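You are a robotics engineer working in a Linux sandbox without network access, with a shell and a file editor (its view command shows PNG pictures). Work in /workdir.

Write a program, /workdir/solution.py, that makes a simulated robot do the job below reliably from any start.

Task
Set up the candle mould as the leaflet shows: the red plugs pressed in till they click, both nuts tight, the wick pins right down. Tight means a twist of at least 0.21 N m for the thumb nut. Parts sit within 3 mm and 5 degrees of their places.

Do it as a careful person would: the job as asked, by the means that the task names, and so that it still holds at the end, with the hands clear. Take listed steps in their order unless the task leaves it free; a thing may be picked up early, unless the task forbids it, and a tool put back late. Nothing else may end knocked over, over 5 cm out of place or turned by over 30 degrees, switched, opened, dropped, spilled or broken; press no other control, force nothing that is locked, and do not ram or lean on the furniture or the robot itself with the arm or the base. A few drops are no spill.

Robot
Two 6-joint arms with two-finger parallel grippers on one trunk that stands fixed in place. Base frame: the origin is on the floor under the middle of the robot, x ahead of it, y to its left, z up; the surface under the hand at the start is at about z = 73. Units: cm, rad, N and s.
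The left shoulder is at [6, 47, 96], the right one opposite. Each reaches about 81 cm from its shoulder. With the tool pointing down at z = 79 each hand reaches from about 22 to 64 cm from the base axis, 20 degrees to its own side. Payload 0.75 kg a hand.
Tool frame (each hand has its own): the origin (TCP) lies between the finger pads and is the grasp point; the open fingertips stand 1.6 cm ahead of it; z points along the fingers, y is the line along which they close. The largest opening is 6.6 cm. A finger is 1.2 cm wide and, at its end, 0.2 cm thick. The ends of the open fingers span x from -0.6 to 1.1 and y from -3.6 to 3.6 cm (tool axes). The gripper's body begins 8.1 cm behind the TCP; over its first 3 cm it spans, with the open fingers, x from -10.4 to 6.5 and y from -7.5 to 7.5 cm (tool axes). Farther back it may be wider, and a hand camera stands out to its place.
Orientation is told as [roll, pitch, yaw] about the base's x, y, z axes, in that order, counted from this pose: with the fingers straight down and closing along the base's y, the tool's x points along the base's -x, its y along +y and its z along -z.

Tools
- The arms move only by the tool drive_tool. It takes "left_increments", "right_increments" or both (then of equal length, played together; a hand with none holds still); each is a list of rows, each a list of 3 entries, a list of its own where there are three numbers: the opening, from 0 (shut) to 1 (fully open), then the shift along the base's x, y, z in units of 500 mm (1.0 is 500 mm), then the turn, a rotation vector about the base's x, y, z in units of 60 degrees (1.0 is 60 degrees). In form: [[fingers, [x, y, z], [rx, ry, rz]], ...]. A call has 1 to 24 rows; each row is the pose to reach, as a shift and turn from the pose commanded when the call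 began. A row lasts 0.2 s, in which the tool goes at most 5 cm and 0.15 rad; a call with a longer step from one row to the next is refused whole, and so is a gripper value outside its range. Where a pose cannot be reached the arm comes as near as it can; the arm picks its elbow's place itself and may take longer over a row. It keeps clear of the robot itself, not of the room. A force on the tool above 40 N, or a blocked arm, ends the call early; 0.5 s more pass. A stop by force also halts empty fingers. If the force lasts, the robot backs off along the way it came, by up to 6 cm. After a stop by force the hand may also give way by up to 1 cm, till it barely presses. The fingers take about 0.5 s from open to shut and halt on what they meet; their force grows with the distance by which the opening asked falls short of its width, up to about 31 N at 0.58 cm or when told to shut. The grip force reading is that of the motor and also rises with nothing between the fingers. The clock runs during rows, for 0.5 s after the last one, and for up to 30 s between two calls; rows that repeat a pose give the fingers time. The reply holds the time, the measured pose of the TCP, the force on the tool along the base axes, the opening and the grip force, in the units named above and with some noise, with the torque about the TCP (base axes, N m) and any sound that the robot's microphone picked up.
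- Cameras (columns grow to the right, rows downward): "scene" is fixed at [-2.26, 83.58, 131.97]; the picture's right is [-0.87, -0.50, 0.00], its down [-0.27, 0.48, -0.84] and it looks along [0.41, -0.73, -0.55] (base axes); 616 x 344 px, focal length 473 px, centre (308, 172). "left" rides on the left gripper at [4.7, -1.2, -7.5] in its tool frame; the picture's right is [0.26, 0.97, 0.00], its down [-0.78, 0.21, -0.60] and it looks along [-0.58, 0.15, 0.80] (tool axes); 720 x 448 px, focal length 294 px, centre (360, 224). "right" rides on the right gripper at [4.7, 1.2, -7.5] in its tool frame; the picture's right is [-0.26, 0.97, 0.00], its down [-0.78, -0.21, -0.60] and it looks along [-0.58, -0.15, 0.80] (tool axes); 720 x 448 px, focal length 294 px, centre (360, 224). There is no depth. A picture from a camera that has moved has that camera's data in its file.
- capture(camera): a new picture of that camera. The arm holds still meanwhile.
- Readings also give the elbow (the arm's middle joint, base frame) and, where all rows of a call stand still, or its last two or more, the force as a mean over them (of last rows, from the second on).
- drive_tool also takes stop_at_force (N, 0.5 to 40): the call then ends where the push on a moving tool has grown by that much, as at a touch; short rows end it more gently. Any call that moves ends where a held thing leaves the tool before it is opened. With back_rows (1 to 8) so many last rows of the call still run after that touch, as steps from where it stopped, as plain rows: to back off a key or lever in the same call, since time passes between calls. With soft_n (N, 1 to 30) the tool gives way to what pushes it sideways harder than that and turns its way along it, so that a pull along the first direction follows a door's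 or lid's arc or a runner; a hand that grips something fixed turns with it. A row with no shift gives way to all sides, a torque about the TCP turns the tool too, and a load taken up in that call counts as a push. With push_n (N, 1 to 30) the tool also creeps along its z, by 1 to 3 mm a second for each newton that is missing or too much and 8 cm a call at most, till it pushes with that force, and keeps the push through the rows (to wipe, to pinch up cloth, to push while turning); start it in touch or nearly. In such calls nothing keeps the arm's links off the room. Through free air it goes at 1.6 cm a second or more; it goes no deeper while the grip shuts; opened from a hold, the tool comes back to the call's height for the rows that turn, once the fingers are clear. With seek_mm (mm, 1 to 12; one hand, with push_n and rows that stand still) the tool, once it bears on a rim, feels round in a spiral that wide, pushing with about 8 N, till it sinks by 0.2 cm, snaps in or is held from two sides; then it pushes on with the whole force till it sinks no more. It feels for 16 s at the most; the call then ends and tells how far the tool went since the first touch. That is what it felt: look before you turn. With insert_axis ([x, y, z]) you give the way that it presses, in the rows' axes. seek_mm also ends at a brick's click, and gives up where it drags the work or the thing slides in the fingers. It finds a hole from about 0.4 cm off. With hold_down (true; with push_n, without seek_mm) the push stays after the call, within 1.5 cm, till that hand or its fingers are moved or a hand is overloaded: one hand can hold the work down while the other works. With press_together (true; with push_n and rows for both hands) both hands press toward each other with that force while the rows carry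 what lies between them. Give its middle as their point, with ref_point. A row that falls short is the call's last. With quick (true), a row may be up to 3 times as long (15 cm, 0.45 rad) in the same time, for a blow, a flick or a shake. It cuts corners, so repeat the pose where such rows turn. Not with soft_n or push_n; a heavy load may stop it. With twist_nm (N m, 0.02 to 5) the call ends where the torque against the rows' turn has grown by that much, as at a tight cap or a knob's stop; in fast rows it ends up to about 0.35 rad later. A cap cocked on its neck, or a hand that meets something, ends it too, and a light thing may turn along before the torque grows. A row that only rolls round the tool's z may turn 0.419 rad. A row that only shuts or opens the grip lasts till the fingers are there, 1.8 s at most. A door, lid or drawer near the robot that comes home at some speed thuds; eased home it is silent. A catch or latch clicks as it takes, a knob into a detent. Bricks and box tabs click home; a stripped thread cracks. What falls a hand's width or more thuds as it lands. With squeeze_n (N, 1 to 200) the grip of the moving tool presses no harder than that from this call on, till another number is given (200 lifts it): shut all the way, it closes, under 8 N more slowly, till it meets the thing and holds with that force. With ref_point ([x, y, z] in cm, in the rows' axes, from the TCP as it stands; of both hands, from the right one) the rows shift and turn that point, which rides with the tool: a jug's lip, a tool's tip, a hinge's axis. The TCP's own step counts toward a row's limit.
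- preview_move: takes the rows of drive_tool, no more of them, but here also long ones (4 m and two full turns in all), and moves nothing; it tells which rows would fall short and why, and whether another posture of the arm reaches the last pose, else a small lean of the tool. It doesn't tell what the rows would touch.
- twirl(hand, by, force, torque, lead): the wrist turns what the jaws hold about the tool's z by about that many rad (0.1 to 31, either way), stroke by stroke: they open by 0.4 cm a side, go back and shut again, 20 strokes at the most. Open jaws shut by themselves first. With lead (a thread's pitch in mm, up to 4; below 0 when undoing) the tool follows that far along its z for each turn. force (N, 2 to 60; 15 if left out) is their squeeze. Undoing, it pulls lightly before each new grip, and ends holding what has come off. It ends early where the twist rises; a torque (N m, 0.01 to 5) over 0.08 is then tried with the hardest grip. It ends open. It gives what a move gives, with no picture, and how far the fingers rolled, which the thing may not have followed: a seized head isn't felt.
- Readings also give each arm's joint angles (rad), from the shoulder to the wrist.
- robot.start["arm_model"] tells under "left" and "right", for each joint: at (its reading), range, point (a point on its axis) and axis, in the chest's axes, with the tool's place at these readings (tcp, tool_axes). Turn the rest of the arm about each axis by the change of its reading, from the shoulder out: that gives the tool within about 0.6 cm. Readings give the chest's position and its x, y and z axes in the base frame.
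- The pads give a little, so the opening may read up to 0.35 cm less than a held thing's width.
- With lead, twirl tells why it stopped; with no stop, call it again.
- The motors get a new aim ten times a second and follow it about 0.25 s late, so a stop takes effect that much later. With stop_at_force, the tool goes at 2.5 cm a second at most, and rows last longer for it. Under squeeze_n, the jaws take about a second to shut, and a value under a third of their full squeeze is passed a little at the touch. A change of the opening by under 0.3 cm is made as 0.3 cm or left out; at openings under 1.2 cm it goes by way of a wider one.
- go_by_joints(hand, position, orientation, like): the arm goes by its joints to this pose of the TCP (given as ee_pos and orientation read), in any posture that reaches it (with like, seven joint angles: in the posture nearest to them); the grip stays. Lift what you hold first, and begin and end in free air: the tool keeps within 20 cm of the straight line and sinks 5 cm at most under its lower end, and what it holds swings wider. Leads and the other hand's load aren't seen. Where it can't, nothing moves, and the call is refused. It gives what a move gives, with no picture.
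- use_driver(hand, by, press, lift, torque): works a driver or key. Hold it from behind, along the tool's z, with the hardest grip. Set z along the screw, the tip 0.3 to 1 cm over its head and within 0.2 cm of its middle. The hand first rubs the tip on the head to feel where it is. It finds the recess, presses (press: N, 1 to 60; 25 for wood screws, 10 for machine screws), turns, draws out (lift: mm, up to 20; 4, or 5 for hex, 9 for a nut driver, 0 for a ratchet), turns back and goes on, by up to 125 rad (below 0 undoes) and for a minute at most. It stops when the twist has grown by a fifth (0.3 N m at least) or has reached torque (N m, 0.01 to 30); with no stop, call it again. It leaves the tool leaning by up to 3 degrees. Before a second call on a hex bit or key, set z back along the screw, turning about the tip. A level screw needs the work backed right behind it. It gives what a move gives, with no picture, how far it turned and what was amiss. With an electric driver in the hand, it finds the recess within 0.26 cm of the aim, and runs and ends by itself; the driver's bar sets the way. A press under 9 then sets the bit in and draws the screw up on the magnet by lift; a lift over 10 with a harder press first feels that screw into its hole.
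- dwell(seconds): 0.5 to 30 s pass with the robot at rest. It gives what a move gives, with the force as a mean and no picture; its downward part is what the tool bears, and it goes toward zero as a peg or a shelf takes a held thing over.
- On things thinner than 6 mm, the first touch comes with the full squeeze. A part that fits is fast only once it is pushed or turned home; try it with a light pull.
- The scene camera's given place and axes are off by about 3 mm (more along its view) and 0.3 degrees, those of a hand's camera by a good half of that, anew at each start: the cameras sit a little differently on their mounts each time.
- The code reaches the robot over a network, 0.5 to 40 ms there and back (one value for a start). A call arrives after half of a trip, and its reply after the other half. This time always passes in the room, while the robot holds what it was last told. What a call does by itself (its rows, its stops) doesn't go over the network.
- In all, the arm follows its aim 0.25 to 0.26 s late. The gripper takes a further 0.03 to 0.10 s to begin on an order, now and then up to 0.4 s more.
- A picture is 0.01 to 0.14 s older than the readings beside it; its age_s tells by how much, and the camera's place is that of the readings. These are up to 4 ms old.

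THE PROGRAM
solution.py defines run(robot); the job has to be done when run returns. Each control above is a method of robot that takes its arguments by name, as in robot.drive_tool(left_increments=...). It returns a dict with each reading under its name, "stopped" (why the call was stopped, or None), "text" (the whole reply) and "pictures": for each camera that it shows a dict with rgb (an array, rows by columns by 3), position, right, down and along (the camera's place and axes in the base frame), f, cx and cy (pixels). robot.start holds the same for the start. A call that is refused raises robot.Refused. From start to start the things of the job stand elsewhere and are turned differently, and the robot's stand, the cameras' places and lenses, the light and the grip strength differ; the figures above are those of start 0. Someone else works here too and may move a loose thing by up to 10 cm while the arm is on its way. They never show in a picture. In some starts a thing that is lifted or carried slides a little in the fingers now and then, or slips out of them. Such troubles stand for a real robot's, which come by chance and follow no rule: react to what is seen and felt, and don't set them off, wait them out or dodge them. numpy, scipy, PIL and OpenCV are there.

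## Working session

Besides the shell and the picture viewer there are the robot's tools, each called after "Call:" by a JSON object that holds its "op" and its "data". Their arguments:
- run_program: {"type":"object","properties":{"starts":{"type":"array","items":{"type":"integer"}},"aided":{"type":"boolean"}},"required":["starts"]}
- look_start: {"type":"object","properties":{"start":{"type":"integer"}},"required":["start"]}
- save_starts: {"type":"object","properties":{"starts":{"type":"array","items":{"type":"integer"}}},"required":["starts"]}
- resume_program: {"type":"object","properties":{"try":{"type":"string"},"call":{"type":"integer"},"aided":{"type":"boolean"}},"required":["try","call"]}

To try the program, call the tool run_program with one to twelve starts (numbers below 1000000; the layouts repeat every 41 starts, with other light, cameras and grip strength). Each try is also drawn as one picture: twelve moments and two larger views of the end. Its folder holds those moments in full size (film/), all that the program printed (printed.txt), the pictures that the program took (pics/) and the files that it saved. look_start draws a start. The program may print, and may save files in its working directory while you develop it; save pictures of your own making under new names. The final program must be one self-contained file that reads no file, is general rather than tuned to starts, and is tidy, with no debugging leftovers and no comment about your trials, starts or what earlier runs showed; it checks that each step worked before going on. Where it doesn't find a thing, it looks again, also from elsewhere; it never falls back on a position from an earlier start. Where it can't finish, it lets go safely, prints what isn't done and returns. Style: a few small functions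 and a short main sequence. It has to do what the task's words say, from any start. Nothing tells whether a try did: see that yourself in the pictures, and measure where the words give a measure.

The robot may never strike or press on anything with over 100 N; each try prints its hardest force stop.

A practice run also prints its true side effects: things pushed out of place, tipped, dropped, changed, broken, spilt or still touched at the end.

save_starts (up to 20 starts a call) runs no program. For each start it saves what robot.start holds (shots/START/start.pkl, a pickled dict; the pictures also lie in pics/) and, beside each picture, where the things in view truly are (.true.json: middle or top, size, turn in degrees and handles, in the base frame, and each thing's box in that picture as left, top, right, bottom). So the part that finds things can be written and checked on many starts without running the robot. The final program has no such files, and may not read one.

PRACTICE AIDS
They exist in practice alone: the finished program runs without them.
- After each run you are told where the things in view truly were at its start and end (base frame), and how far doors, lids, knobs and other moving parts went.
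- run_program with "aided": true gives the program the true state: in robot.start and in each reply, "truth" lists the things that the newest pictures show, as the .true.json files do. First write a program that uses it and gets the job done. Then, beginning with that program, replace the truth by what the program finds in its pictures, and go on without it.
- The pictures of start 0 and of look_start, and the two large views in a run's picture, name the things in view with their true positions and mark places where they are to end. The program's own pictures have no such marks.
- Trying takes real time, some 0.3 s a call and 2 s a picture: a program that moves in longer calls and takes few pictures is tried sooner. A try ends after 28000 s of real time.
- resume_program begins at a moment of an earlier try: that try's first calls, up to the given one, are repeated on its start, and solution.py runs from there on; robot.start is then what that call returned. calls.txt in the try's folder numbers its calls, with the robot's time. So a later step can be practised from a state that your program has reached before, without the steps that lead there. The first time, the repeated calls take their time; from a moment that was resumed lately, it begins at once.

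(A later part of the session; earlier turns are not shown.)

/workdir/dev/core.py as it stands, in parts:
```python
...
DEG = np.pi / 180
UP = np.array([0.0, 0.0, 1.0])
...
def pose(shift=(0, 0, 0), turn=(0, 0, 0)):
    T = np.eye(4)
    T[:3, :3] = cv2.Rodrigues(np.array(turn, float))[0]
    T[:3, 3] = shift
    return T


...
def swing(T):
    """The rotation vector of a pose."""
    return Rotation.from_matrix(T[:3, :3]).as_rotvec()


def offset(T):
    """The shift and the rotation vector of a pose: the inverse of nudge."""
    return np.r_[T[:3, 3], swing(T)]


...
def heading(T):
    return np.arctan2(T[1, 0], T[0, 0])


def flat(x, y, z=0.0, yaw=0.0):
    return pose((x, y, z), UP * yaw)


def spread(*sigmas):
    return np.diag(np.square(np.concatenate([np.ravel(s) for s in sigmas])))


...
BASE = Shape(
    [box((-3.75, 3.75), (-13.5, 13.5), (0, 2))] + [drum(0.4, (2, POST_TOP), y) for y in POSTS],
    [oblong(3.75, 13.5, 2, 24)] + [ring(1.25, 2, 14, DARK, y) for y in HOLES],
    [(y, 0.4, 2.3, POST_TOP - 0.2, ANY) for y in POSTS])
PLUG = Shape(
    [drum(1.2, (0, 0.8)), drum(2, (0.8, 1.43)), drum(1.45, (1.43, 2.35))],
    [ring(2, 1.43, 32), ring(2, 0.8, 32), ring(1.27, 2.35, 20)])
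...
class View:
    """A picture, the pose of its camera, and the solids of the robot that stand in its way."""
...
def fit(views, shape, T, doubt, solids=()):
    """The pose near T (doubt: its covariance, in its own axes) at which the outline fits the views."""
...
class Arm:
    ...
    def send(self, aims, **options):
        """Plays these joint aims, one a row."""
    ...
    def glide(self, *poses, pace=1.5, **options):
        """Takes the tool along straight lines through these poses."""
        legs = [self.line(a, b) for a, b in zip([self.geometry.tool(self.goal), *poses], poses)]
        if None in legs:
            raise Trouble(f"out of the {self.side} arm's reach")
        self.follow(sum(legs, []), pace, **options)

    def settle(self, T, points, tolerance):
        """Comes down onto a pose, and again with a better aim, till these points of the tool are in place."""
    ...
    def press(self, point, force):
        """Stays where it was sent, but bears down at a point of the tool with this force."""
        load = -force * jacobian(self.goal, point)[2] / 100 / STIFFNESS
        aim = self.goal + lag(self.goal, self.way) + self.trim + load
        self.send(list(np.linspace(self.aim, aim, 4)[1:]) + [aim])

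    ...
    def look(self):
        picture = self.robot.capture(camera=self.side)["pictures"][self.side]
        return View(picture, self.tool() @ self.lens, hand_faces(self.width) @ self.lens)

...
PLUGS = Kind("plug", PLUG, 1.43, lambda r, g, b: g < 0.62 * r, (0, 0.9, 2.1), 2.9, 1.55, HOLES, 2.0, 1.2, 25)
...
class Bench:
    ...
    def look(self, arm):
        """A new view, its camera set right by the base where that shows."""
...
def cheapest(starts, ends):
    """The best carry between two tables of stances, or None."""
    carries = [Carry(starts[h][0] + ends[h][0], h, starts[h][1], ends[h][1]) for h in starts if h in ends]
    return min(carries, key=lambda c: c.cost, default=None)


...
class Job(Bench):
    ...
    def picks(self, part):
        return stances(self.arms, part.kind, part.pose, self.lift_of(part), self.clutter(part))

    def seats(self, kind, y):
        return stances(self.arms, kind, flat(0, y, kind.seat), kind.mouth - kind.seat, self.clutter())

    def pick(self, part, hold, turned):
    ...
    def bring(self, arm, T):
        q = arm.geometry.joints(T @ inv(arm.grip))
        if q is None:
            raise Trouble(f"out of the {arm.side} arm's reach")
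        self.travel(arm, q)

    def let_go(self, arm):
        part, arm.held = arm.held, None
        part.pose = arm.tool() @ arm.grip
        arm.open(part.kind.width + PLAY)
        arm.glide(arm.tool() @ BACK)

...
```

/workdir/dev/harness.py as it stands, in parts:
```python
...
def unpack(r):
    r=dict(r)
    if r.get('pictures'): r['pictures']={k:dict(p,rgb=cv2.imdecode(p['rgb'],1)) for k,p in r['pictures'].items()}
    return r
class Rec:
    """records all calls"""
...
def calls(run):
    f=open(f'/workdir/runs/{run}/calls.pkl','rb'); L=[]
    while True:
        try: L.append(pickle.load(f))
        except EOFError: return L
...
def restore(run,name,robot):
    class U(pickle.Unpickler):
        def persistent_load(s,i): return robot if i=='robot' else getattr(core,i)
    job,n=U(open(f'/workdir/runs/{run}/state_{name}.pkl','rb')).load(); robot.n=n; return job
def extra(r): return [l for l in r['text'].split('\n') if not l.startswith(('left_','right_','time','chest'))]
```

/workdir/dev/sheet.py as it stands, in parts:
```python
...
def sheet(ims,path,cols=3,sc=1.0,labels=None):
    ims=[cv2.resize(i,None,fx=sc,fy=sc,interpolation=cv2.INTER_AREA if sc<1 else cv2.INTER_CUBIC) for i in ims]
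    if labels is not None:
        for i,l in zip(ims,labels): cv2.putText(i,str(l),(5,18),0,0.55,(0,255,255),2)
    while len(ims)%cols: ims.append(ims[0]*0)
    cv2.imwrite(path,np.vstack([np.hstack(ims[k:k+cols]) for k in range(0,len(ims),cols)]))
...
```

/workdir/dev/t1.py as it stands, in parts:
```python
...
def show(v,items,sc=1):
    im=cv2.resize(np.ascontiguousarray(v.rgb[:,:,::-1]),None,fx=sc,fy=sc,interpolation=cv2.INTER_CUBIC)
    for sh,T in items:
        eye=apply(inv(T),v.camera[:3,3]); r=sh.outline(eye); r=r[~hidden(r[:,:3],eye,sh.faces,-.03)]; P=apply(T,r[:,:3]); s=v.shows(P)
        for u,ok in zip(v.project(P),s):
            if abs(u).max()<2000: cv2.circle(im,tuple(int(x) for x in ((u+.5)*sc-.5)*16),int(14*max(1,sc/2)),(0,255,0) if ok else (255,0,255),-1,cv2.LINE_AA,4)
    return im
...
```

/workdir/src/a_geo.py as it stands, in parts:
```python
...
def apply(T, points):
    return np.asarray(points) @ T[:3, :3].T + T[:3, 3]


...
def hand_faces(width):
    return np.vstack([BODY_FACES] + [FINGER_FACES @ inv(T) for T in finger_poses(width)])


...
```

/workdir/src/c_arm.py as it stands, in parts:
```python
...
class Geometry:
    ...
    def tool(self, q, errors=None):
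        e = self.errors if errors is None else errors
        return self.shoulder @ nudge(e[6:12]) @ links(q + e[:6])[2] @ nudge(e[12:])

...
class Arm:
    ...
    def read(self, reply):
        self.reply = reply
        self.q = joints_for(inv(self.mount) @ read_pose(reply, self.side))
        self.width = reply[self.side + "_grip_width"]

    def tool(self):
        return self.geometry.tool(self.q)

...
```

```bash
cd /workdir; cat src/e_plan.py src/f_job.py; cat solution.py; cat dev/harness.py dev/t1.py dev/sheet.py
```

```text
# ---------------------------------------------------------------- planning

PLAY = 1.0          # how much wider than a part the fingers open around it
BACK = pose((0, 0, -5))


@dataclass(frozen=True)
class Hold:
    """A way to hold a part: the arm, the lean of its fingers, and how far off the middle of a long part."""
    arm: Arm
    tilt: float
    shift: float

    def tool(self, kind):
        """The tool's pose in the part's frame."""
        at = pose((-self.shift, 0, kind.hold + 0.52 * np.sin(self.tilt)))
        return about(2, np.pi / 2 * kind.long) @ at @ pointing(0, self.tilt) @ pose(-TIP)


def holds(arms, kind):
    tilts = np.array([0, 10, 20, 28, 35, 42] + [50, 58, 66] * (kind in (TUBES, PINS))) * DEG
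    return [Hold(arm, tilt, shift) for arm in arms for tilt in tilts for shift in ((0, 2.5, 5) if kind.long else (0,))]


def stance(hold, kind, T, rise, solids):
    """The cost and the pose, turned as suits the hold best, in which a part at T can be gripped,
    let go and lifted by rise."""
    arm, best = hold.arm, (np.inf, None)
    outward = np.arctan2(*(T - arm.geometry.root())[1::-1, 3])
    if kind.long:
        turns = [(0, heading(T) + half) for half in (0, np.pi)]
    else:
        turns = [(abs(t) / 100, outward + t * DEG) for t in sorted(range(-120, 121, 12), key=abs)]
    for cost, yaw in turns:
        if cost > best[0]:
            break
        turned = flat(*T[:3, 3], yaw)
        tool = turned @ hold.tool(kind)
        poses = [tool, pose(UP) @ tool, pose(UP * (1 + rise / 2)) @ tool, pose(UP * (rise + 1.5)) @ tool, tool @ BACK]
        joints = [arm.geometry.joints(P) for P in poses]
        if any(q is None for q in joints) or arm.gaps(joints[0], solids, kind.width + PLAY, False).min() < 0.12:
            continue
        gap = min(arm.gaps(q, solids, kind.width + PLAY, False).min() for q in joints[1:])
        cost += 2 * max(0, 1.1 - gap) + 2 * max(0, 0.85 - min(q[2] for q in joints)) + max(0, 0.6 - min(q[4] for q in joints))
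        if gap > 0.25 and cost < best[0]:
            best = cost, turned
    return best


def stances(arms, kind, T, rise, solids):
    """All holds that work for a part at T, each with its cost and the part's pose for it."""
    table = {hold: stance(hold, kind, T, rise, solids) for hold in holds(arms, kind)}
    return {hold: (cost + 0.4 * hold.tilt ** 2 + 0.05 * hold.shift, turned)
            for hold, (cost, turned) in table.items() if turned is not None}


@dataclass
class Carry:
    cost: float
    hold: Hold
    start: np.ndarray
    end: np.ndarray


def cheapest(starts, ends):
    """The best carry between two tables of stances, or None."""
    carries = [Carry(starts[h][0] + ends[h][0], h, starts[h][1], ends[h][1]) for h in starts if h in ends]
    return min(carries, key=lambda c: c.cost, default=None)


# ---------------------------------------------------------------- handling

class Job(Bench):
    def clutter(self, *skip):
        return np.vstack([TABLE, self.solids(*skip)])

    def lift_of(self, part):
        """How far a part has to rise to come free."""
        if part.kind is PINS:
            return (5.5 if part.pose[2, 3] < 1.5 else PINS.mouth) - part.pose[2, 3]
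        return 0.0

    def picks(self, part):
        return stances(self.arms, part.kind, part.pose, self.lift_of(part), self.clutter(part))

    def seats(self, kind, y):
        return stances(self.arms, kind, flat(0, y, kind.seat), kind.mouth - kind.seat, self.clutter())

    def pick(self, part, hold, turned):
        arm, kind = hold.arm, part.kind
        self.park(self.other(arm))
        q = arm.geometry.joints(turned @ hold.tool(kind) @ BACK)
        roomy = arm.gaps(q, self.obstacles(arm)).min() > 0
        self.travel(arm, q)
        arm.open(FULL_WIDTH if arm.gaps(q, self.obstacles(arm), FULL_WIDTH).min() > 0.5 else kind.width + PLAY)
        view = self.look(arm)
        found = fit([view], kind.shape, turned, standing(kind, 0.2), [self.solids(part)])
        print("  pick", kind.name, arm.side, round(hold.tilt / DEG), hold.shift, round(heading(turned) / DEG), "moved", offset(inv(turned) @ found.pose)[:3].round(2), round(found.match, 2), found.count)
        if found.match < 0.4:
            raise Trouble(f"a {kind.name} is not where it was")
        part.pose = found.pose
        arm.opening = min(kind.width + PLAY, FULL_WIDTH)
        arm.settle(part.pose @ hold.tool(kind), [TIP], 0.12)
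        arm.open(0)
        arm.held, arm.grip = part, inv(arm.tool()) @ part.pose
        print("    width", arm.width, arm.reply[arm.side + "_finger_force"], "off", (apply(arm.grip, UP * kind.hold) - TIP).round(2))
        arm.grip[1, 3] -= apply(arm.grip, UP * kind.hold)[1]
        if abs(arm.width - kind.width) > 0.6:
            raise Trouble(f"a {kind.name} is not in the fingers")
        arm.glide(pose(UP * (self.lift_of(part) + 1.5)) @ arm.tool())

    def bring(self, arm, T):
        q = arm.geometry.joints(T @ inv(arm.grip))
        if q is None:
            raise Trouble(f"out of the {arm.side} arm's reach")
        self.travel(arm, q)

    def let_go(self, arm):
        part, arm.held = arm.held, None
        part.pose = arm.tool() @ arm.grip
        arm.open(part.kind.width + PLAY)
        arm.glide(arm.tool() @ BACK)

    def regard(self, arm, helped=()):
        """Measures how the held part sits in the fingers."""
        part = arm.held
        views = [self.look(arm), *helped]
        tool = views[0].camera @ inv(arm.lens)
        at = pose(UP * part.kind.hold)
        found = fit(views, part.kind.shape, tool @ arm.grip, spread([0.15] * 3, [1.5 * DEG] * 2, 1 * DEG if part.kind.long else 0.01), [self.solids()])
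        change = offset(inv(tool @ arm.grip) @ found.pose)
        print("    in hand", (change[:3] * 10).round(1), (change[3:] / DEG).round(1), round(found.match, 2), found.count,
              "base", round(views[0].found.match, 2), views[0].found.count, ((tool - arm.tool())[:3, 3] * 10).round(1))
        arm.grip = inv(tool) @ found.pose
        return found
import sys; sys.path.insert(0,'/workdir/dev')
from core import *
from harness import *
def run(robot):
    r=Rec(robot); j=Job(r); j.explore(); save(j,'explored')
    part=min([p for p in j.parts if p.kind is PLUGS],key=lambda p:p.pose[1,3]); c=cheapest(j.picks(part),j.seats(PLUGS,2.5)); a=c.hold.arm
    j.pick(part,c.hold,c.start); at=lambda z:pose(UP*(z-PLUGS.seat))@c.end
    j.bring(a,at(3.2)); j.regard(a); save(j,'hover')
    a.settle(at(2.25)@inv(a.grip),[a.grip[:3,3]],.05); j.regard(a)
    def rep(t): print(t,((a.tool()@a.grip)[:3,3]-(0,2.5,0)),swing(inv(c.end)@a.tool()@a.grip)/DEG,a.reply[a.side+'_mean force'],a.width,extra(a.reply))
    a.glide(at(1.7)@inv(a.grip),pace=.4); rep('1.7'); a.glide(at(1.2)@inv(a.grip),pace=.4); rep('1.2')
    for f in (4,8,12,16,20,24,28,0): a.press(a.grip[:3,3],f); rep(f)
    j.regard(a); j.let_go(a); v=j.look(a); f=fit([v],PLUG,c.end,spread([.1,.1,.3],[2*DEG]*2,.01),[BASE.faces]); print(offset(f.pose),f.match); print(a.reply['text'])
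import pickle,cv2,time,numpy as np
np.set_printoptions(precision=2,suppress=True,linewidth=200)
def pack(r):
    r=dict(r)
    if r.get('pictures'): r['pictures']={k:dict(p,rgb=cv2.imencode('.png',p['rgb'],[cv2.IMWRITE_PNG_COMPRESSION,1])[1]) for k,p in r['pictures'].items()}
    return r
def unpack(r):
    r=dict(r)
    if r.get('pictures'): r['pictures']={k:dict(p,rgb=cv2.imdecode(p['rgb'],1)) for k,p in r['pictures'].items()}
    return r
class Rec:
    """records all calls"""
    def __init__(s,robot,n=0):
        s.robot=robot; s.start=robot.start; s.Refused=robot.Refused; s.f=open('calls.pkl','wb'); s.n=n; s.t={}; s.truth=s.start.get('truth')
        pickle.dump(('start',{},pack(s.start)),s.f)
    def __getattr__(s,name):
        def call(**k):
            t=time.time(); r=getattr(s.robot,name)(**k); s.n+=1; a=s.t.setdefault(name,[0,0]); a[0]+=1; a[1]+=time.time()-t
            if r.get('truth'): s.truth=r['truth']
            pickle.dump((name,k,pack(r)),s.f); s.f.flush(); return r
        return call
def calls(run):
    f=open(f'/workdir/runs/{run}/calls.pkl','rb'); L=[]
    while True:
        try: L.append(pickle.load(f))
        except EOFError: return L
class End(BaseException): pass
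class Replay:
    class Refused(Exception): pass
    def __init__(s,run,n=0):
        s.L=calls(run); s.start=unpack(s.L[0][2]); s.n=n; s.k=0; s.truth=None
    def __getattr__(s,name):
        def call(**k):
            s.k+=1; s.n+=1
            if s.k>=len(s.L) or s.L[s.k][0]!=name: raise End(f'{s.k} {name}')
            r=unpack(s.L[s.k][2]); s.truth=r.get('truth') or s.truth; return r
        return call
import io,core
NAMES=['PLUGS','TUBES','PANS','BARS','NUTS','PINS']
class P(pickle.Pickler):
    def persistent_id(s,o):
        if isinstance(o,(Rec,Replay)): return 'robot'
        if isinstance(o,core.Kind): return NAMES[core.KINDS.index(o)]
def save(job,name):
    P(open(f'state_{name}.pkl','wb')).dump((job,job.robot.n)); print('== checkpoint',name,'call',job.robot.n,'t',max(a.reply['time_s'] for a in job.arms))
def restore(run,name,robot):
    class U(pickle.Unpickler):
        def persistent_load(s,i): return robot if i=='robot' else getattr(core,i)
    job,n=U(open(f'/workdir/runs/{run}/state_{name}.pkl','rb')).load(); robot.n=n; return job
def extra(r): return [l for l in r['text'].split('\n') if not l.startswith(('left_','right_','time','chest'))]
import pickle,sys,time
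from core import *
from sheet import sheet
np.set_printoptions(precision=2,suppress=True,linewidth=200)
SH={'left':pose((6,47,96)),'right':pose((6,-47,96))}
def show(v,items,sc=1):
    im=cv2.resize(np.ascontiguousarray(v.rgb[:,:,::-1]),None,fx=sc,fy=sc,interpolation=cv2.INTER_CUBIC)
    for sh,T in items:
        eye=apply(inv(T),v.camera[:3,3]); r=sh.outline(eye); r=r[~hidden(r[:,:3],eye,sh.faces,-.03)]; P=apply(T,r[:,:3]); s=v.shows(P)
        for u,ok in zip(v.project(P),s):
            if abs(u).max()<2000: cv2.circle(im,tuple(int(x) for x in ((u+.5)*sc-.5)*16),int(14*max(1,sc/2)),(0,255,0) if ok else (255,0,255),-1,cv2.LINE_AA,4)
    return im
if __name__=='__main__':
  ims=[]
  for run in (8,21,23,28):
    L=pickle.load(open(f'../runs/007_start{run}/log.pkl','rb'))
    for h in SH:
        l=[x for x in L if x['cam']==h]; lens=inv(read_pose(l[0]['r'],h))@camera_pose(l[0]['pic'])
        G=gripper(6.59); pic=dict(l[0]['pic']); pic['rgb']=np.percentile([x['pic']['rgb'] for x in l[:8]],75,axis=0).astype(np.uint8)
        v=View(pic,lens,G.placed(pose((0,0,99)))); t=time.time()
        G2=gripper(6.59); G2.faces=G2.placed(pose((0,0,99)))
        f=fit([v],G2,np.eye(4),spread([.2,.2,.25],[.05*DEG]*3)); print(run,h,offset(f.pose),f.match,f.count,time.time()-t,offset(inv(f.pose)@lens)[:3])
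        if run in(8,28): ims.append(show(v,[(G2,f.pose)],2)[150:700,300:1140])
  sheet(ims,'../v/b.png',2,1)
import pickle,cv2,numpy as np,sys
def sheet(ims,path,cols=3,sc=1.0,labels=None):
    ims=[cv2.resize(i,None,fx=sc,fy=sc,interpolation=cv2.INTER_AREA if sc<1 else cv2.INTER_CUBIC) for i in ims]
    if labels is not None:
        for i,l in zip(ims,labels): cv2.putText(i,str(l),(5,18),0,0.55,(0,255,255),2)
    while len(ims)%cols: ims.append(ims[0]*0)
    cv2.imwrite(path,np.vstack([np.hstack(ims[k:k+cols]) for k in range(0,len(ims),cols)]))
if __name__=='__main__':
    L=pickle.load(open(sys.argv[1]+'/log.pkl','rb'))
    idx=eval(sys.argv[2])
    sheet([np.ascontiguousarray(L[i]['pic']['rgb'][::-1,::-1,::-1]) for i in idx],'/workdir/v/b.png',int(sys.argv[3]),float(sys.argv[4]),[f"{i} {L[i]['tag']}" for i in idx])
```

```bash
cd /workdir; ls runs runs/011_start8 runs/011_start8/pics | head -120; cat runs/011_start8/printed.txt | tail -40; tail -20 runs/011_start8/calls.txt
```

```text
runs:
002_start1
005_start0
006_start5
007_start21
007_start23
007_start28
007_start8
008_start5
009_start12
009_start18
009_start37
009_start5
010_start5
011_start8

runs/011_start8:
calls.pkl
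calls.txt
film
film.png
pics
printed.txt
solution.py
state_explored.pkl
state_hover.pkl

runs/011_start8/pics:
000_left.json
000_left.png
000_right.json
000_right.png
000_scene.json
000_scene.png
008_left.json
008_left.png
010_left.json
010_left.png
013_left.json
013_left.png
015_left.json
015_left.png
018_left.json
018_left.png
020_left.json
020_left.png
023_left.json
023_left.png
025_left.json
025_left.png
028_left.json
028_left.png
030_left.json
030_left.png
033_left.json
033_left.png
037_right.json
037_right.png
039_right.json
039_right.png
042_right.json
042_right.png
044_right.json
044_right.png
047_right.json
047_right.png
049_right.json
049_right.png
052_right.json
052_right.png
054_right.json
054_right.png
057_right.json
057_right.png
059_right.json
059_right.png
062_right.json
062_right.png
064_right.json
064_right.png
069_left.json
069_left.png
078_left.json
078_left.png
083_left.json
083_left.png
left tips [0.04 0.07 0.12] 0.93 base [45.88 -0.31  0.24  0.01 -0.03 -0.02] 0.96 166
right tips [-0.02  0.04 -0.22] 1.0 base [-1.5  -2.52 -1.95 -0.04  0.07 -0.01] 0.97 170
leaflet [12.07  1.34  0.02  0.    0.   -0.02] 0.87 block [  7.98 -24.5    0.07   0.    -0.    -0.  ] 0.85
  found plug [-13.73  19.37] 0.91 395
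  found plug [ 5.05 21.52] 0.88 721
  found plug [-15.1  29. ] 0.88 355
  found plug [-21.31  20.19] 0.84 360
  found tube [  0.87 -25.72] 0.8 874
  found tube [ -3.26 -33.57] 0.72 835
  found tube [ -9.87 -27.79] 0.72 721
  found tube [ 5.63 -2.98] 0.7 1482
  found pan [-18.64  -3.99] 0.9 822
  found bar [-11.05  -3.9 ] 0.78 1283
  found nut [5.15 6.18] 0.85 731
  found nut [ 3.96 30.04] 0.73 699
  found pin [  8.01 -19.46] 0.8 307
  found pin [  8.02 -22.83] 0.78 276
  found pin [  8.04 -26.22] 0.78 293
  found pin [  8.07 -29.62] 0.77 277
== checkpoint explored call 52 t 92.8
  pick plug left 10 0 -48 moved [ 0.05  0.03 -0.03] 0.85 69
    settled 0 [[0.1, 0.0, 0.2]]
    width 2.59 33.0 off [0.11 0.01 0.04]
    in hand [ 1.  -3.1  0.5] [ 0.2 -1.  -0. ] 0.3 46 base 0.78 46 [-0.2 -0.1 -0.1]
== checkpoint hover call 62 t 125.5
    settled 2 [[0.2, 0.1, 0.2]]
    in hand [ 0.3 -0.2  0. ] [-0.8 -1.   0. ] 0.36 46 base 0.77 45 [ 0.1  0.1 -0.2]
Traceback (most recent call last):
  File "solution.py", line 11, in run
    a.glide(at(1.7)@inv(a.grip),pace=.4); rep('1.7'); a.glide(at(1.2)@inv(a.grip),pace=.4); rep('1.2')
                                          ~~~^^^^^^^
  File "solution.py", line 10, in rep
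    def rep(t): print(t,((a.tool()@a.grip)[:3,3]-(0,2.5,0)),swing(inv(c.end)@a.tool()@a.grip)/DEG,a.reply[a.side+'_mean force'],a.width,extra(a.reply))
                                                                                                  ~~~~~~~^^^^^^^^^^^^^^^^^^^^^^
KeyError: 'left_mean force'
49 88.3 s capture
50 90.8 s drive_tool
51 90.8 s capture
52 92.8 s drive_tool
53 111.8 s drive_tool
54 112.5 s drive_tool
55 112.5 s capture
56 114.6 s drive_tool
57 115.9 s drive_tool
58 116.8 s drive_tool
59 118.2 s drive_tool
60 123.3 s drive_tool
61 125.5 s drive_tool
62 125.5 s capture
63 126.8 s drive_tool
64 127.9 s drive_tool
65 129.2 s drive_tool
66 130.6 s drive_tool
67 130.6 s capture
68 132.6 s drive_tool
```

View /workdir/start0/pics/000_scene.png

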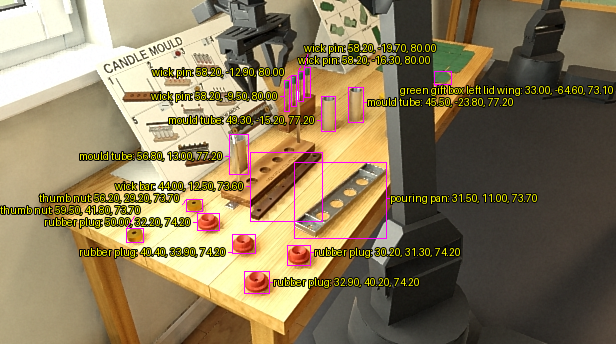

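```bash
cd /workdir/dev; cat > t7.py <<'E'
from t1 import *
from harness import *
class R: pass
j=restore('011_start8','hover',R())
L=calls('011_start8')
a=j.arms[0]
ims=[]
for n in (55,62,67):
    r=unpack(L[n][2]); a.read(r); v=View(r['pictures']['left'],a.tool()@a.lens,hand_faces(a.width)@a.lens)
    g=a.grip.copy(); 
    print(g, apply(g,UP*1.55))
    g[1,3]-=apply(g,UP*1.55)[1]
    T=a.tool()@g if n>55 else a.held.pose
    ims.append(show(v,[(PLUG,T),(BASE,np.eye(4))],3)[300:1200,500:1700])
    ims.append(show(v,[],3)[300:1200,500:1700])
sheet(ims[:4],'../v/b.png',2,0.75)
E
python3 t7.py
```

```text
Traceback (most recent call last):
  File "/workdir/dev/t7.py", line 9, in <module>
    r=unpack(L[n][2]); a.read(r); v=View(r['pictures']['left'],a.tool()@a.lens,hand_faces(a.width)@a.lens)
                       ~~~~~~^^^
  File "/workdir/dev/core.py", line 526, in read
    self.q = joints_for(inv(self.mount) @ read_pose(reply, self.side))
                                          ~~~~~~~~~^^^^^^^^^^^^^^^^^^
  File "/workdir/dev/core.py", line 437, in read_pose
    roll, pitch, yaw = reply[side + "_orientation"]
                       ~~~~~^^^^^^^^^^^^^^^^^^^^^^^
KeyError: 'left_orientation'
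```

View /workdir/v/b.png

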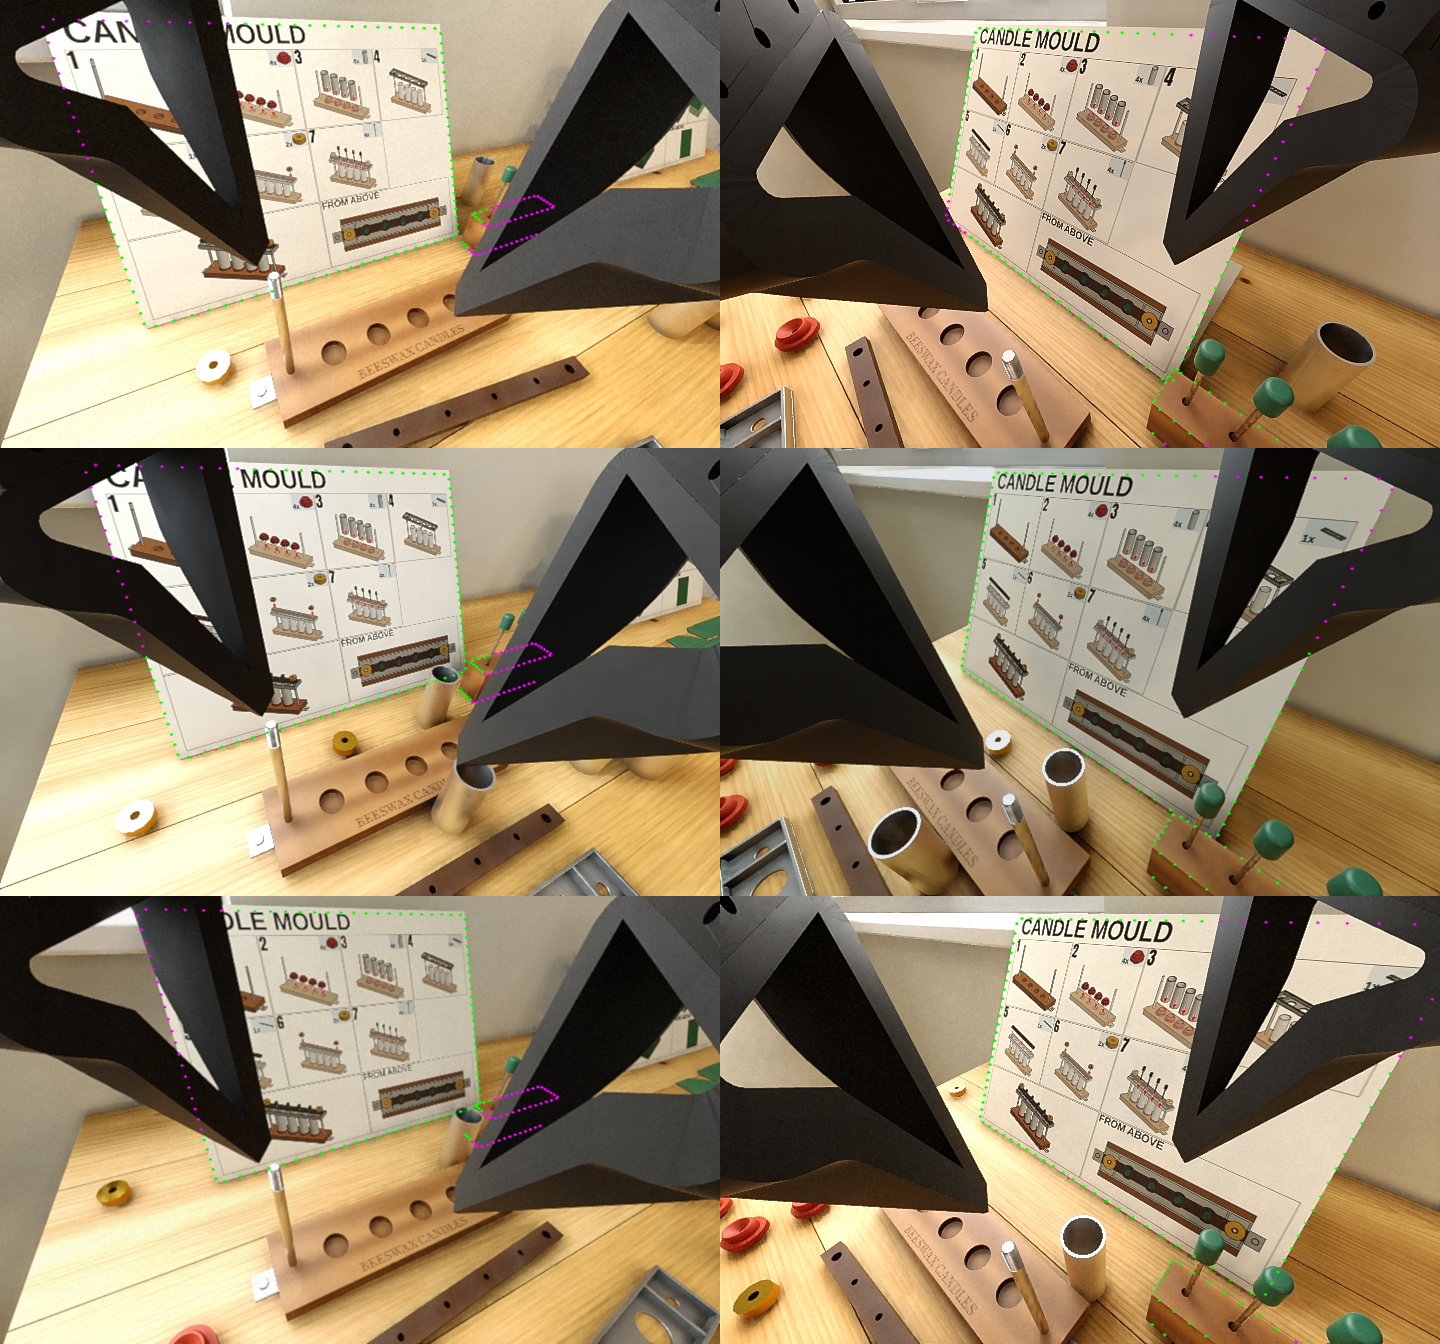

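```bash
cd /workdir/dev; sed -i 's/a.read(r); v=/a.read(L[n-1][2]); v=/' t7.py; python3 t7.py; python3 -c "
from harness import *
L=calls('011_start8'); r=L[62][2]; print({k:v for k,v in r.items() if k!='pictures'}); print(L[61][2]['text'])"
```

```text
[[-0.99 -0.   -0.16  0.77]
 [-0.    1.   -0.   -0.31]
 [ 0.16 -0.   -0.99  3.05]
 [ 0.    0.    0.    1.  ]] [ 0.52 -0.32  1.52]
[[-0.99 -0.   -0.16  0.77]
 [-0.    1.   -0.   -0.31]
 [ 0.16 -0.   -0.99  3.05]
 [ 0.    0.    0.    1.  ]] [ 0.52 -0.32  1.52]
[[-0.99 -0.   -0.16  0.77]
 [-0.    1.   -0.   -0.31]
 [ 0.16 -0.   -0.99  3.05]
 [ 0.    0.    0.    1.  ]] [ 0.52 -0.32  1.52]
{'stopped': None, 'text': 'taken', 'taken': '', 'truth': [{'name': 'pouring pan', 'centre': [26.5, -4.0, 73.7], 'size': [27.0, 5.2, 1.4], 'yaw': -90.0, 'tilt': 0, 'foot_top_z': [73.0, 74.4]}, {'name': 'wick bar', 'centre': [34.2, -3.9, 73.6], 'size': [27.0, 2.0, 1.2], 'yaw': -96.0, 'tilt': 0, 'foot_top_z': [73.0, 74.2]}, {'name': 'mould tube', 'centre': [41.9, -33.5, 77.2], 'size': [3.5, 3.5, 8.5], 'yaw': 156.0, 'tilt': 0, 'foot_top_z': [73.0, 81.5]}, {'name': 'wick pin', 'centre': [53.2, -19.5, 80.0], 'size': [1.4, 1.4, 13.0], 'yaw': -90.0, 'tilt': 1, 'foot_top_z': [73.5, 86.5]}, {'name': 'mould tube', 'centre': [35.3, -27.8, 77.2], 'size': [3.5, 3.5, 8.5], 'yaw': 163.0, 'tilt': 0, 'foot_top_z': [73.0, 81.5]}, {'name': 'wick pin', 'centre': [53.2, -22.9, 80.0], 'size': [1.4, 1.4, 13.0], 'yaw': -90.0, 'tilt': 1, 'foot_top_z': [73.5, 86.5]}, {'name': 'mould tube', 'centre': [50.8, -3.0, 77.2], 'size': [3.5, 3.5, 8.5], 'yaw': -13.0, 'tilt': 0, 'foot_top_z': [73.0, 81.5]}, {'name': 'wick pin', 'centre': [53.2, -26.3, 80.0], 'size': [1.4, 1.4, 13.0], 'yaw': -90.0, 'tilt': 1, 'foot_top_z': [73.5, 86.5]}, {'name': 'mould tube', 'centre': [46.1, -25.7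, 77.2], 'size': [3.5, 3.5, 8.5], 'yaw': 57.0, 'tilt': 0, 'foot_top_z': [73.0, 81.5]}, {'name': 'wick pin', 'centre': [53.2, -29.7, 80.0], 'size': [1.4, 1.4, 13.0], 'yaw': -90.0, 'tilt': 1, 'foot_top_z': [73.5, 86.5]}, {'name': 'rubber plug', 'centre': [30.1, 29.0, 74.2], 'size': [4.0, 4.0, 2.4], 'yaw': -11.0, 'tilt': 0, 'foot_top_z': [73.0, 75.4]}, {'name': 'rubber plug', 'centre': [24.0, 20.2, 74.2], 'size': [4.0, 4.0, 2.4], 'yaw': -89.0, 'tilt': 0, 'foot_top_z': [73.0, 75.4]}, {'name': 'rubber plug', 'centre': [50.3, 21.5, 74.2], 'size': [4.0, 4.0, 2.4], 'yaw': -73.0, 'tilt': 0, 'foot_top_z': [73.0, 75.4]}, {'name': 'rubber plug', 'centre': [45.2, 2.8, 77.3], 'size': [4.0, 4.0, 2.4], 'yaw': -26.0, 'tilt': 0, 'foot_top_z': [76.1, 78.6]}, {'name': 'thumb nut', 'centre': [49.2, 30.0, 73.7], 'size': [3.0, 3.0, 1.5], 'yaw': -65.0, 'tilt': 0, 'foot_top_z': [73.0, 74.5]}, {'name': 'thumb nut', 'centre': [50.4, 6.2, 73.7], 'size': [3.0, 3.0, 1.5], 'yaw': -111.0, 'tilt': 0, 'foot_top_z': [73.0, 74.5]}]}
time_s: 125.5
left_ee_pos: [45.4, 2.3, 79.06]
left_orientation: [0.035, -0.186, -0.864]
left_contact_force: [-0.4, 0.1, 0.1]
left_ft_torque: [0.02, 0.03, -0.02]
left_grip_width: 2.55
left_finger_force: 32.8
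left_joint angles: [0.86, 0.935, 0.0, 0.984, -0.04, 1.033, 0.016]
left_elbow: [24.09, 25.98, 109.0]
right_ee_pos: [28.92, -43.04, 103.96]
right_orientation: [0.002, 0.003, 0.197]
right_contact_force: [1.1, 0.0, 0.2]
right_ft_torque: [0.0, 0.03, 0.01]
right_grip_width: 6.61
right_finger_force: 0.1
right_joint angles: [0.171, -0.414, 0.0, 2.049, 0.0, 1.51, -0.028]
right_elbow: [-0.51, -48.1, 125.9]
left joints allow a turn about the tool's z of: [2.967, -2.967]
chest position: [-0.01, 0.0, 95.98]
chest axes: [[1.0, 0.0, 0.0], [0.0, 1.0, 0.0], [0.0, 0.0, 1.0]]
```

View /workdir/v/b.png

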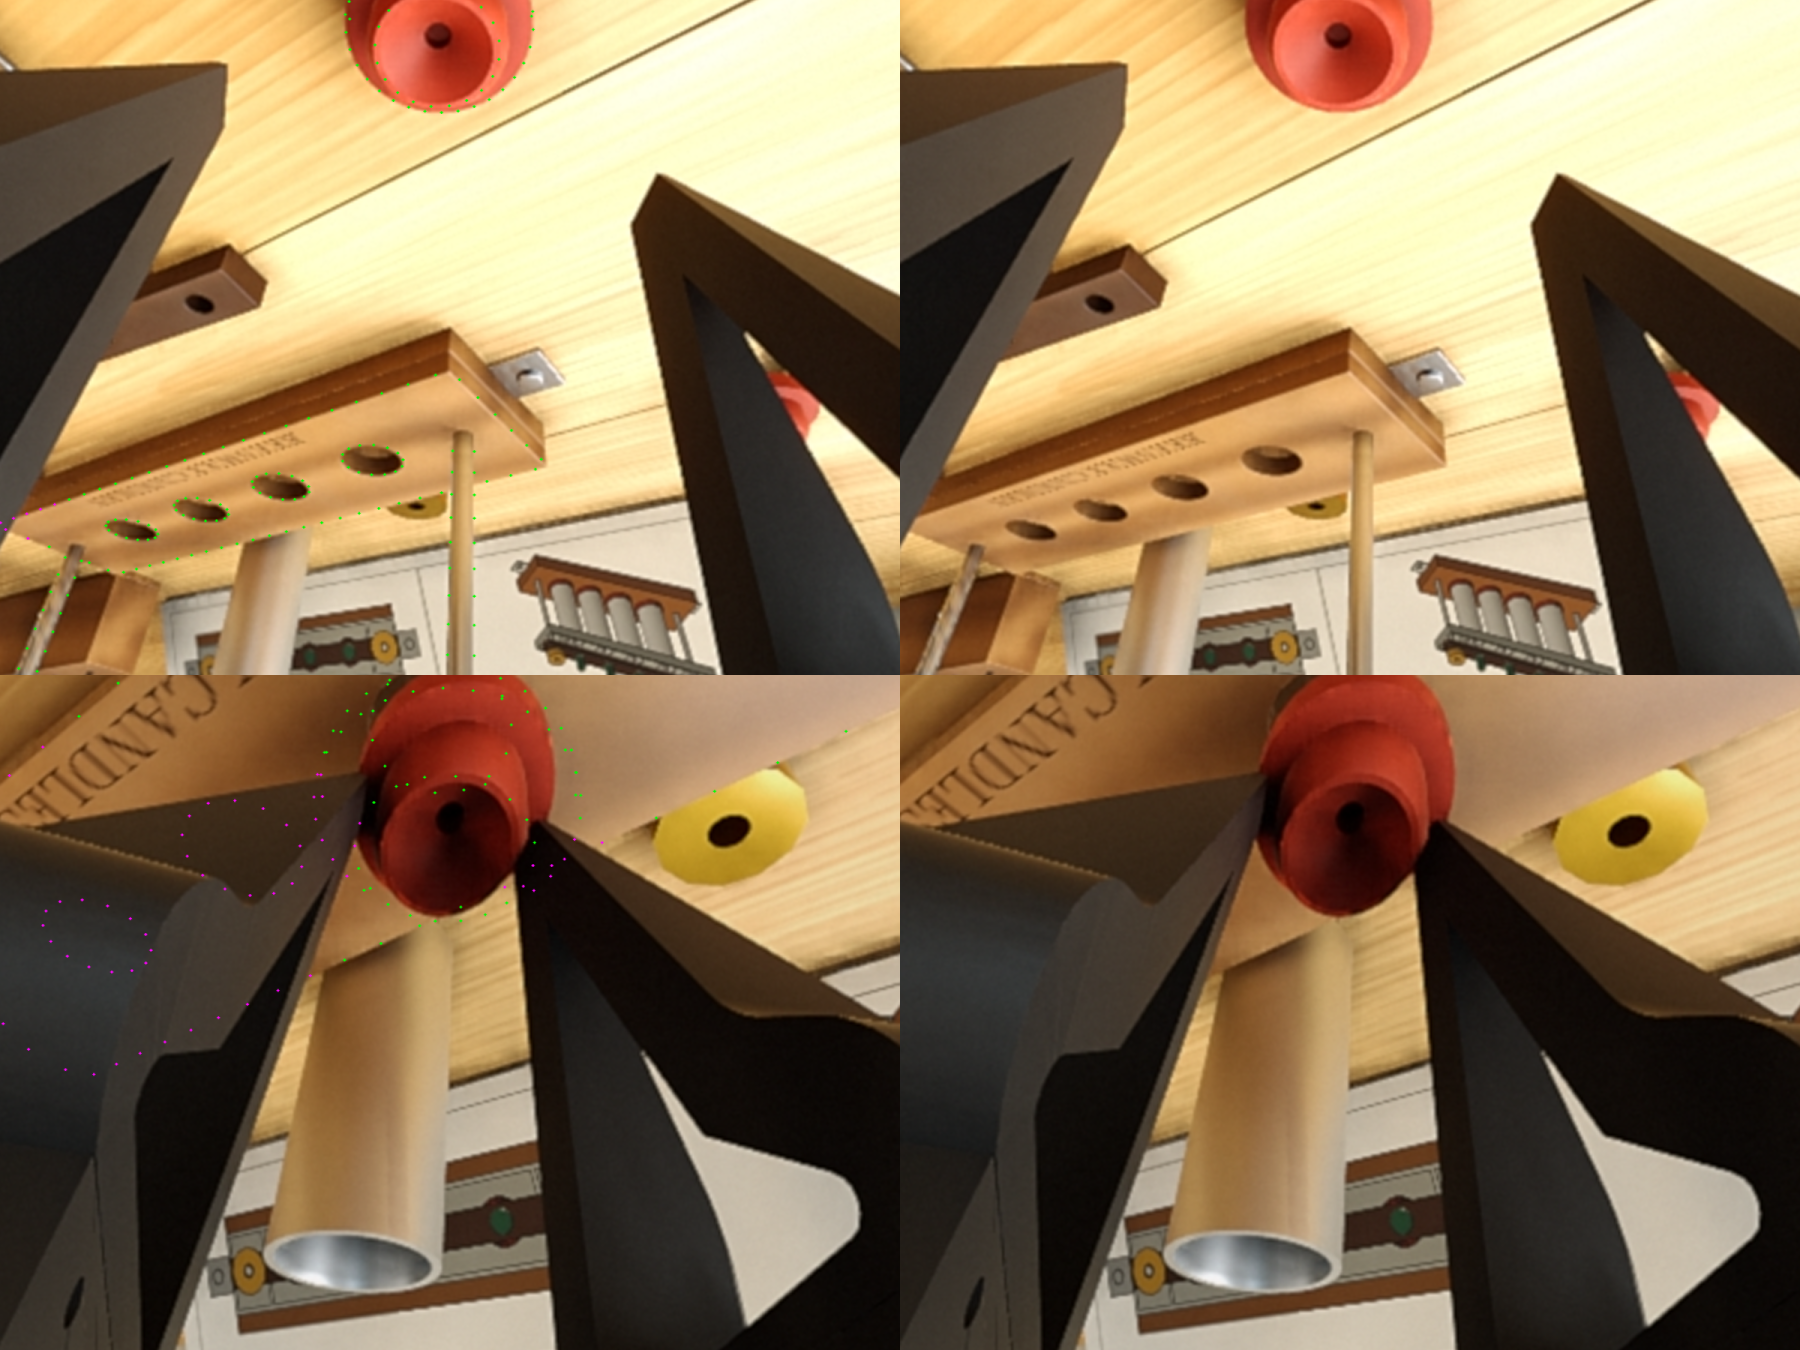

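```bash
cd /workdir; cat > solution.py <<'E'
import sys; sys.path.insert(0,'/workdir/dev')
from core import *
from harness import *
def run(robot):
    r=Rec(robot); j=restore('011_start8','hover',r); a=j.arms[0]
    a.grip[1,3]-=apply(a.grip,UP*1.55)[1]
    def rep(t): print(t,((a.tool()@a.grip)[:3,3]-end[:3,3]*(1,1,0)),swing(inv(end)@a.tool()@a.grip)/DEG,a.reply.get(a.side+'_mean force',a.reply[a.side+'_contact_force']),a.width,extra(a.reply))
    def put(end,off=(0,0,0)):
        at=lambda z:pose(UP*(z-PLUGS.seat)+off)@end
        a.settle(at(2.25)@inv(a.grip),[a.grip[:3,3]],.05)
        a.glide(at(1.7)@inv(a.grip),pace=.4); rep('1.7'); a.glide(at(1.2)@inv(a.grip),pace=.4); rep('1.2')
        for f in (4,8,12,16,20,24,28,0): a.press(a.grip[:3,3],f); rep(f)
        j.let_go(a); v=j.look(a); f=fit([v],PLUG,end,spread([.1,.1,.3],[2*DEG]*2,.01),[BASE.faces]); print(offset(f.pose),f.match)
    end=flat(0,2.5,1.2,heading(a.tool()@a.grip)); part=a.held; put(end); part.home=True
    part=min([p for p in j.parts if p.kind is PLUGS and not p.home],key=lambda p:p.pose[1,3]); c=cheapest(j.picks(part),j.seats(PLUGS,7.5)); a=c.hold.arm
    j.pick(part,c.hold,c.start); end=c.end; j.bring(a,pose(UP*2)@end); j.look(a)
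    for s in (20,12,6,200): a.send([a.aim]*3,squeeze_n=s); a.look(); print(s,a.width,a.reply[a.side+'_finger_force'])
    put(end,(0.2,0,0))
    print(a.reply['text'])
E
```

```text
(no output)
```

Call:
{"op": "resume_program", "data": {"try": "011_start8", "call": 62}}

```text
start 8: the program crashed; ended at 177 s after 36 calls; force stops 0; side effects: none; picture: runs/012_start8/film.png
truly, at the start (base frame, cm): pouring pan middle [26.5, -4.0, 73.7], turned -90.0 degrees; wick bar middle [34.2, -3.9, 73.6], turned -96.0 degrees; mould tube middle [41.9, -33.5, 77.2], turned 156.0 degrees; wick pin middle [53.2, -19.5, 80.0], turned -90.0 degrees; mould tube middle [35.3, -27.8, 77.2], turned 163.0 degrees; wick pin middle [53.2, -22.9, 80.0], turned -90.0 degrees; mould tube middle [50.8, -3.0, 77.2], turned -13.0 degrees; wick pin middle [53.2, -26.3, 80.0], turned -90.0 degrees; mould tube middle [46.1, -25.7, 77.2], turned 57.0 degrees; wick pin middle [53.2, -29.7, 80.0], turned -90.0 degrees; rubber plug middle [30.1, 29.0, 74.2], turned -11.0 degrees; rubber plug middle [24.0, 20.2, 74.2], turned -89.0 degrees; rubber plug middle [50.3, 21.5, 74.2], turned -73.0 degrees; rubber plug middle [31.5, 19.4, 74.2], turned -20.0 degrees; thumb nut middle [49.2, 30.0, 73.7], turned -65.0 degrees; thumb nut middle [50.4, 6.2, 73.7], turned -111.0 degrees
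truly, at the end (base frame, cm): pouring pan middle [26.5, -4.0, 73.7], turned -90.0 degrees; wick bar middle [34.2, -3.9, 73.6], turned -96.0 degrees; mould tube middle [41.9, -33.5, 77.2], turned 156.0 degrees; wick pin middle [53.2, -19.5, 80.0], turned -90.0 degrees; mould tube middle [35.3, -27.8, 77.2], turned 163.0 degrees; wick pin middle [53.2, -22.9, 80.0], turned -90.0 degrees; mould tube middle [50.8, -3.0, 77.2], turned -13.0 degrees; wick pin middle [53.2, -26.3, 80.0], turned -90.0 degrees; mould tube middle [46.1, -25.7, 77.2], turned 57.0 degrees; wick pin middle [53.2, -29.7, 80.0], turned -90.0 degrees; rubber plug middle [30.1, 29.0, 74.2], turned -11.0 degrees; rubber plug middle [24.0, 20.2, 74.2], turned -89.0 degrees; rubber plug middle [50.3, 21.5, 74.2], turned -73.0 degrees; rubber plug middle [45.2, 2.5, 75.4], turned -25.0 degrees; thumb nut middle [49.2, 30.0, 73.7], turned -65.0 degrees; thumb nut middle [50.4, 6.2, 73.7], turned -111.0 degrees
    settled 6 [[1.7, -2.6, 1.1]]
1.7 [ 0.21 -0.28  2.05] [ 0.05 -0.83 -0.03] [-0.6, 0.0, 0.1] 2.55 ["left joints allow a turn about the tool's z of: [2.967, -2.967]"]
1.2 [ 0.1  -0.14  1.51] [ 0.11 -0.32 -0.03] [-2.9, 2.3, 0.7] 3.43 ["left joints allow a turn about the tool's z of: [2.967, -2.967]"]
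4 [ 0.11 -0.18  1.34] [ 0.11 -0.32 -0.02] [-1.9, 4.0, 4.9] 3.57 ["left joints allow a turn about the tool's z of: [2.967, -2.967]"]
8 [ 0.12 -0.23  1.32] [-0.23 -0.43  0.15] [0.1, 1.1, 8.5] 3.57 ["left joints allow a turn about the tool's z of: [2.967, -2.967]"]
12 [ 0.1  -0.21  1.31] [-0.23 -0.2   0.19] [-0.6, -0.6, 12.9] 3.57 ["left joints allow a turn about the tool's z of: [2.967, -2.967]"]
16 [ 0.1  -0.21  1.3 ] [-0.34 -0.26  0.18] [1.0, -1.3, 17.0] 3.57 ["left joints allow a turn about the tool's z of: [2.967, -2.967]"]
20 [ 0.07 -0.18  1.3 ] [-0.34 -0.14  0.29] [0.5, -0.9, 18.8] 3.57 ["left joints allow a turn about the tool's z of: [2.967, -2.967]"]
24 [ 0.09 -0.15  1.2 ] [-0.4  -0.14  0.28] [3.6, -3.2, 23.2] 3.57 ["left joints allow a turn about the tool's z of: [2.967, -2.967]", 'heard: snap']
28 [ 0.08 -0.14  1.19] [-0.51 -0.14  0.38] [4.3, -4.0, 25.0] 3.57 ["left joints allow a turn about the tool's z of: [2.967, -2.967]"]
0 [ 0.08 -0.16  1.21] [-0.28 -0.2   0.19] [0.2, -0.9, 1.4] 3.57 ["left joints allow a turn about the tool's z of: [2.967, -2.967]"]
[-0.02  2.5   1.23  0.01  0.   -0.85] 0.8372227713916001
  pick plug right 35 0 74 moved [-0.06  0.01 -0.03] 0.9 61
    settled 6 [[0.2, 1.0, 11.5]]
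    width 0.0 25.9 off [ 1.33 -0.05  1.76]
Traceback (most recent call last):
  File "solution.py", line 16, in run
    j.pick(part,c.hold,c.start); end=c.end; j.bring(a,pose(UP*2)@end); j.look(a)
    ~~~~~~^^^^^^^^^^^^^^^^^^^^^
  File "/workdir/dev/core.py", line 965, in pick
    raise Trouble(f"a {kind.name} is not in the fingers")
core.Trouble: a plug is not in the fingers
```

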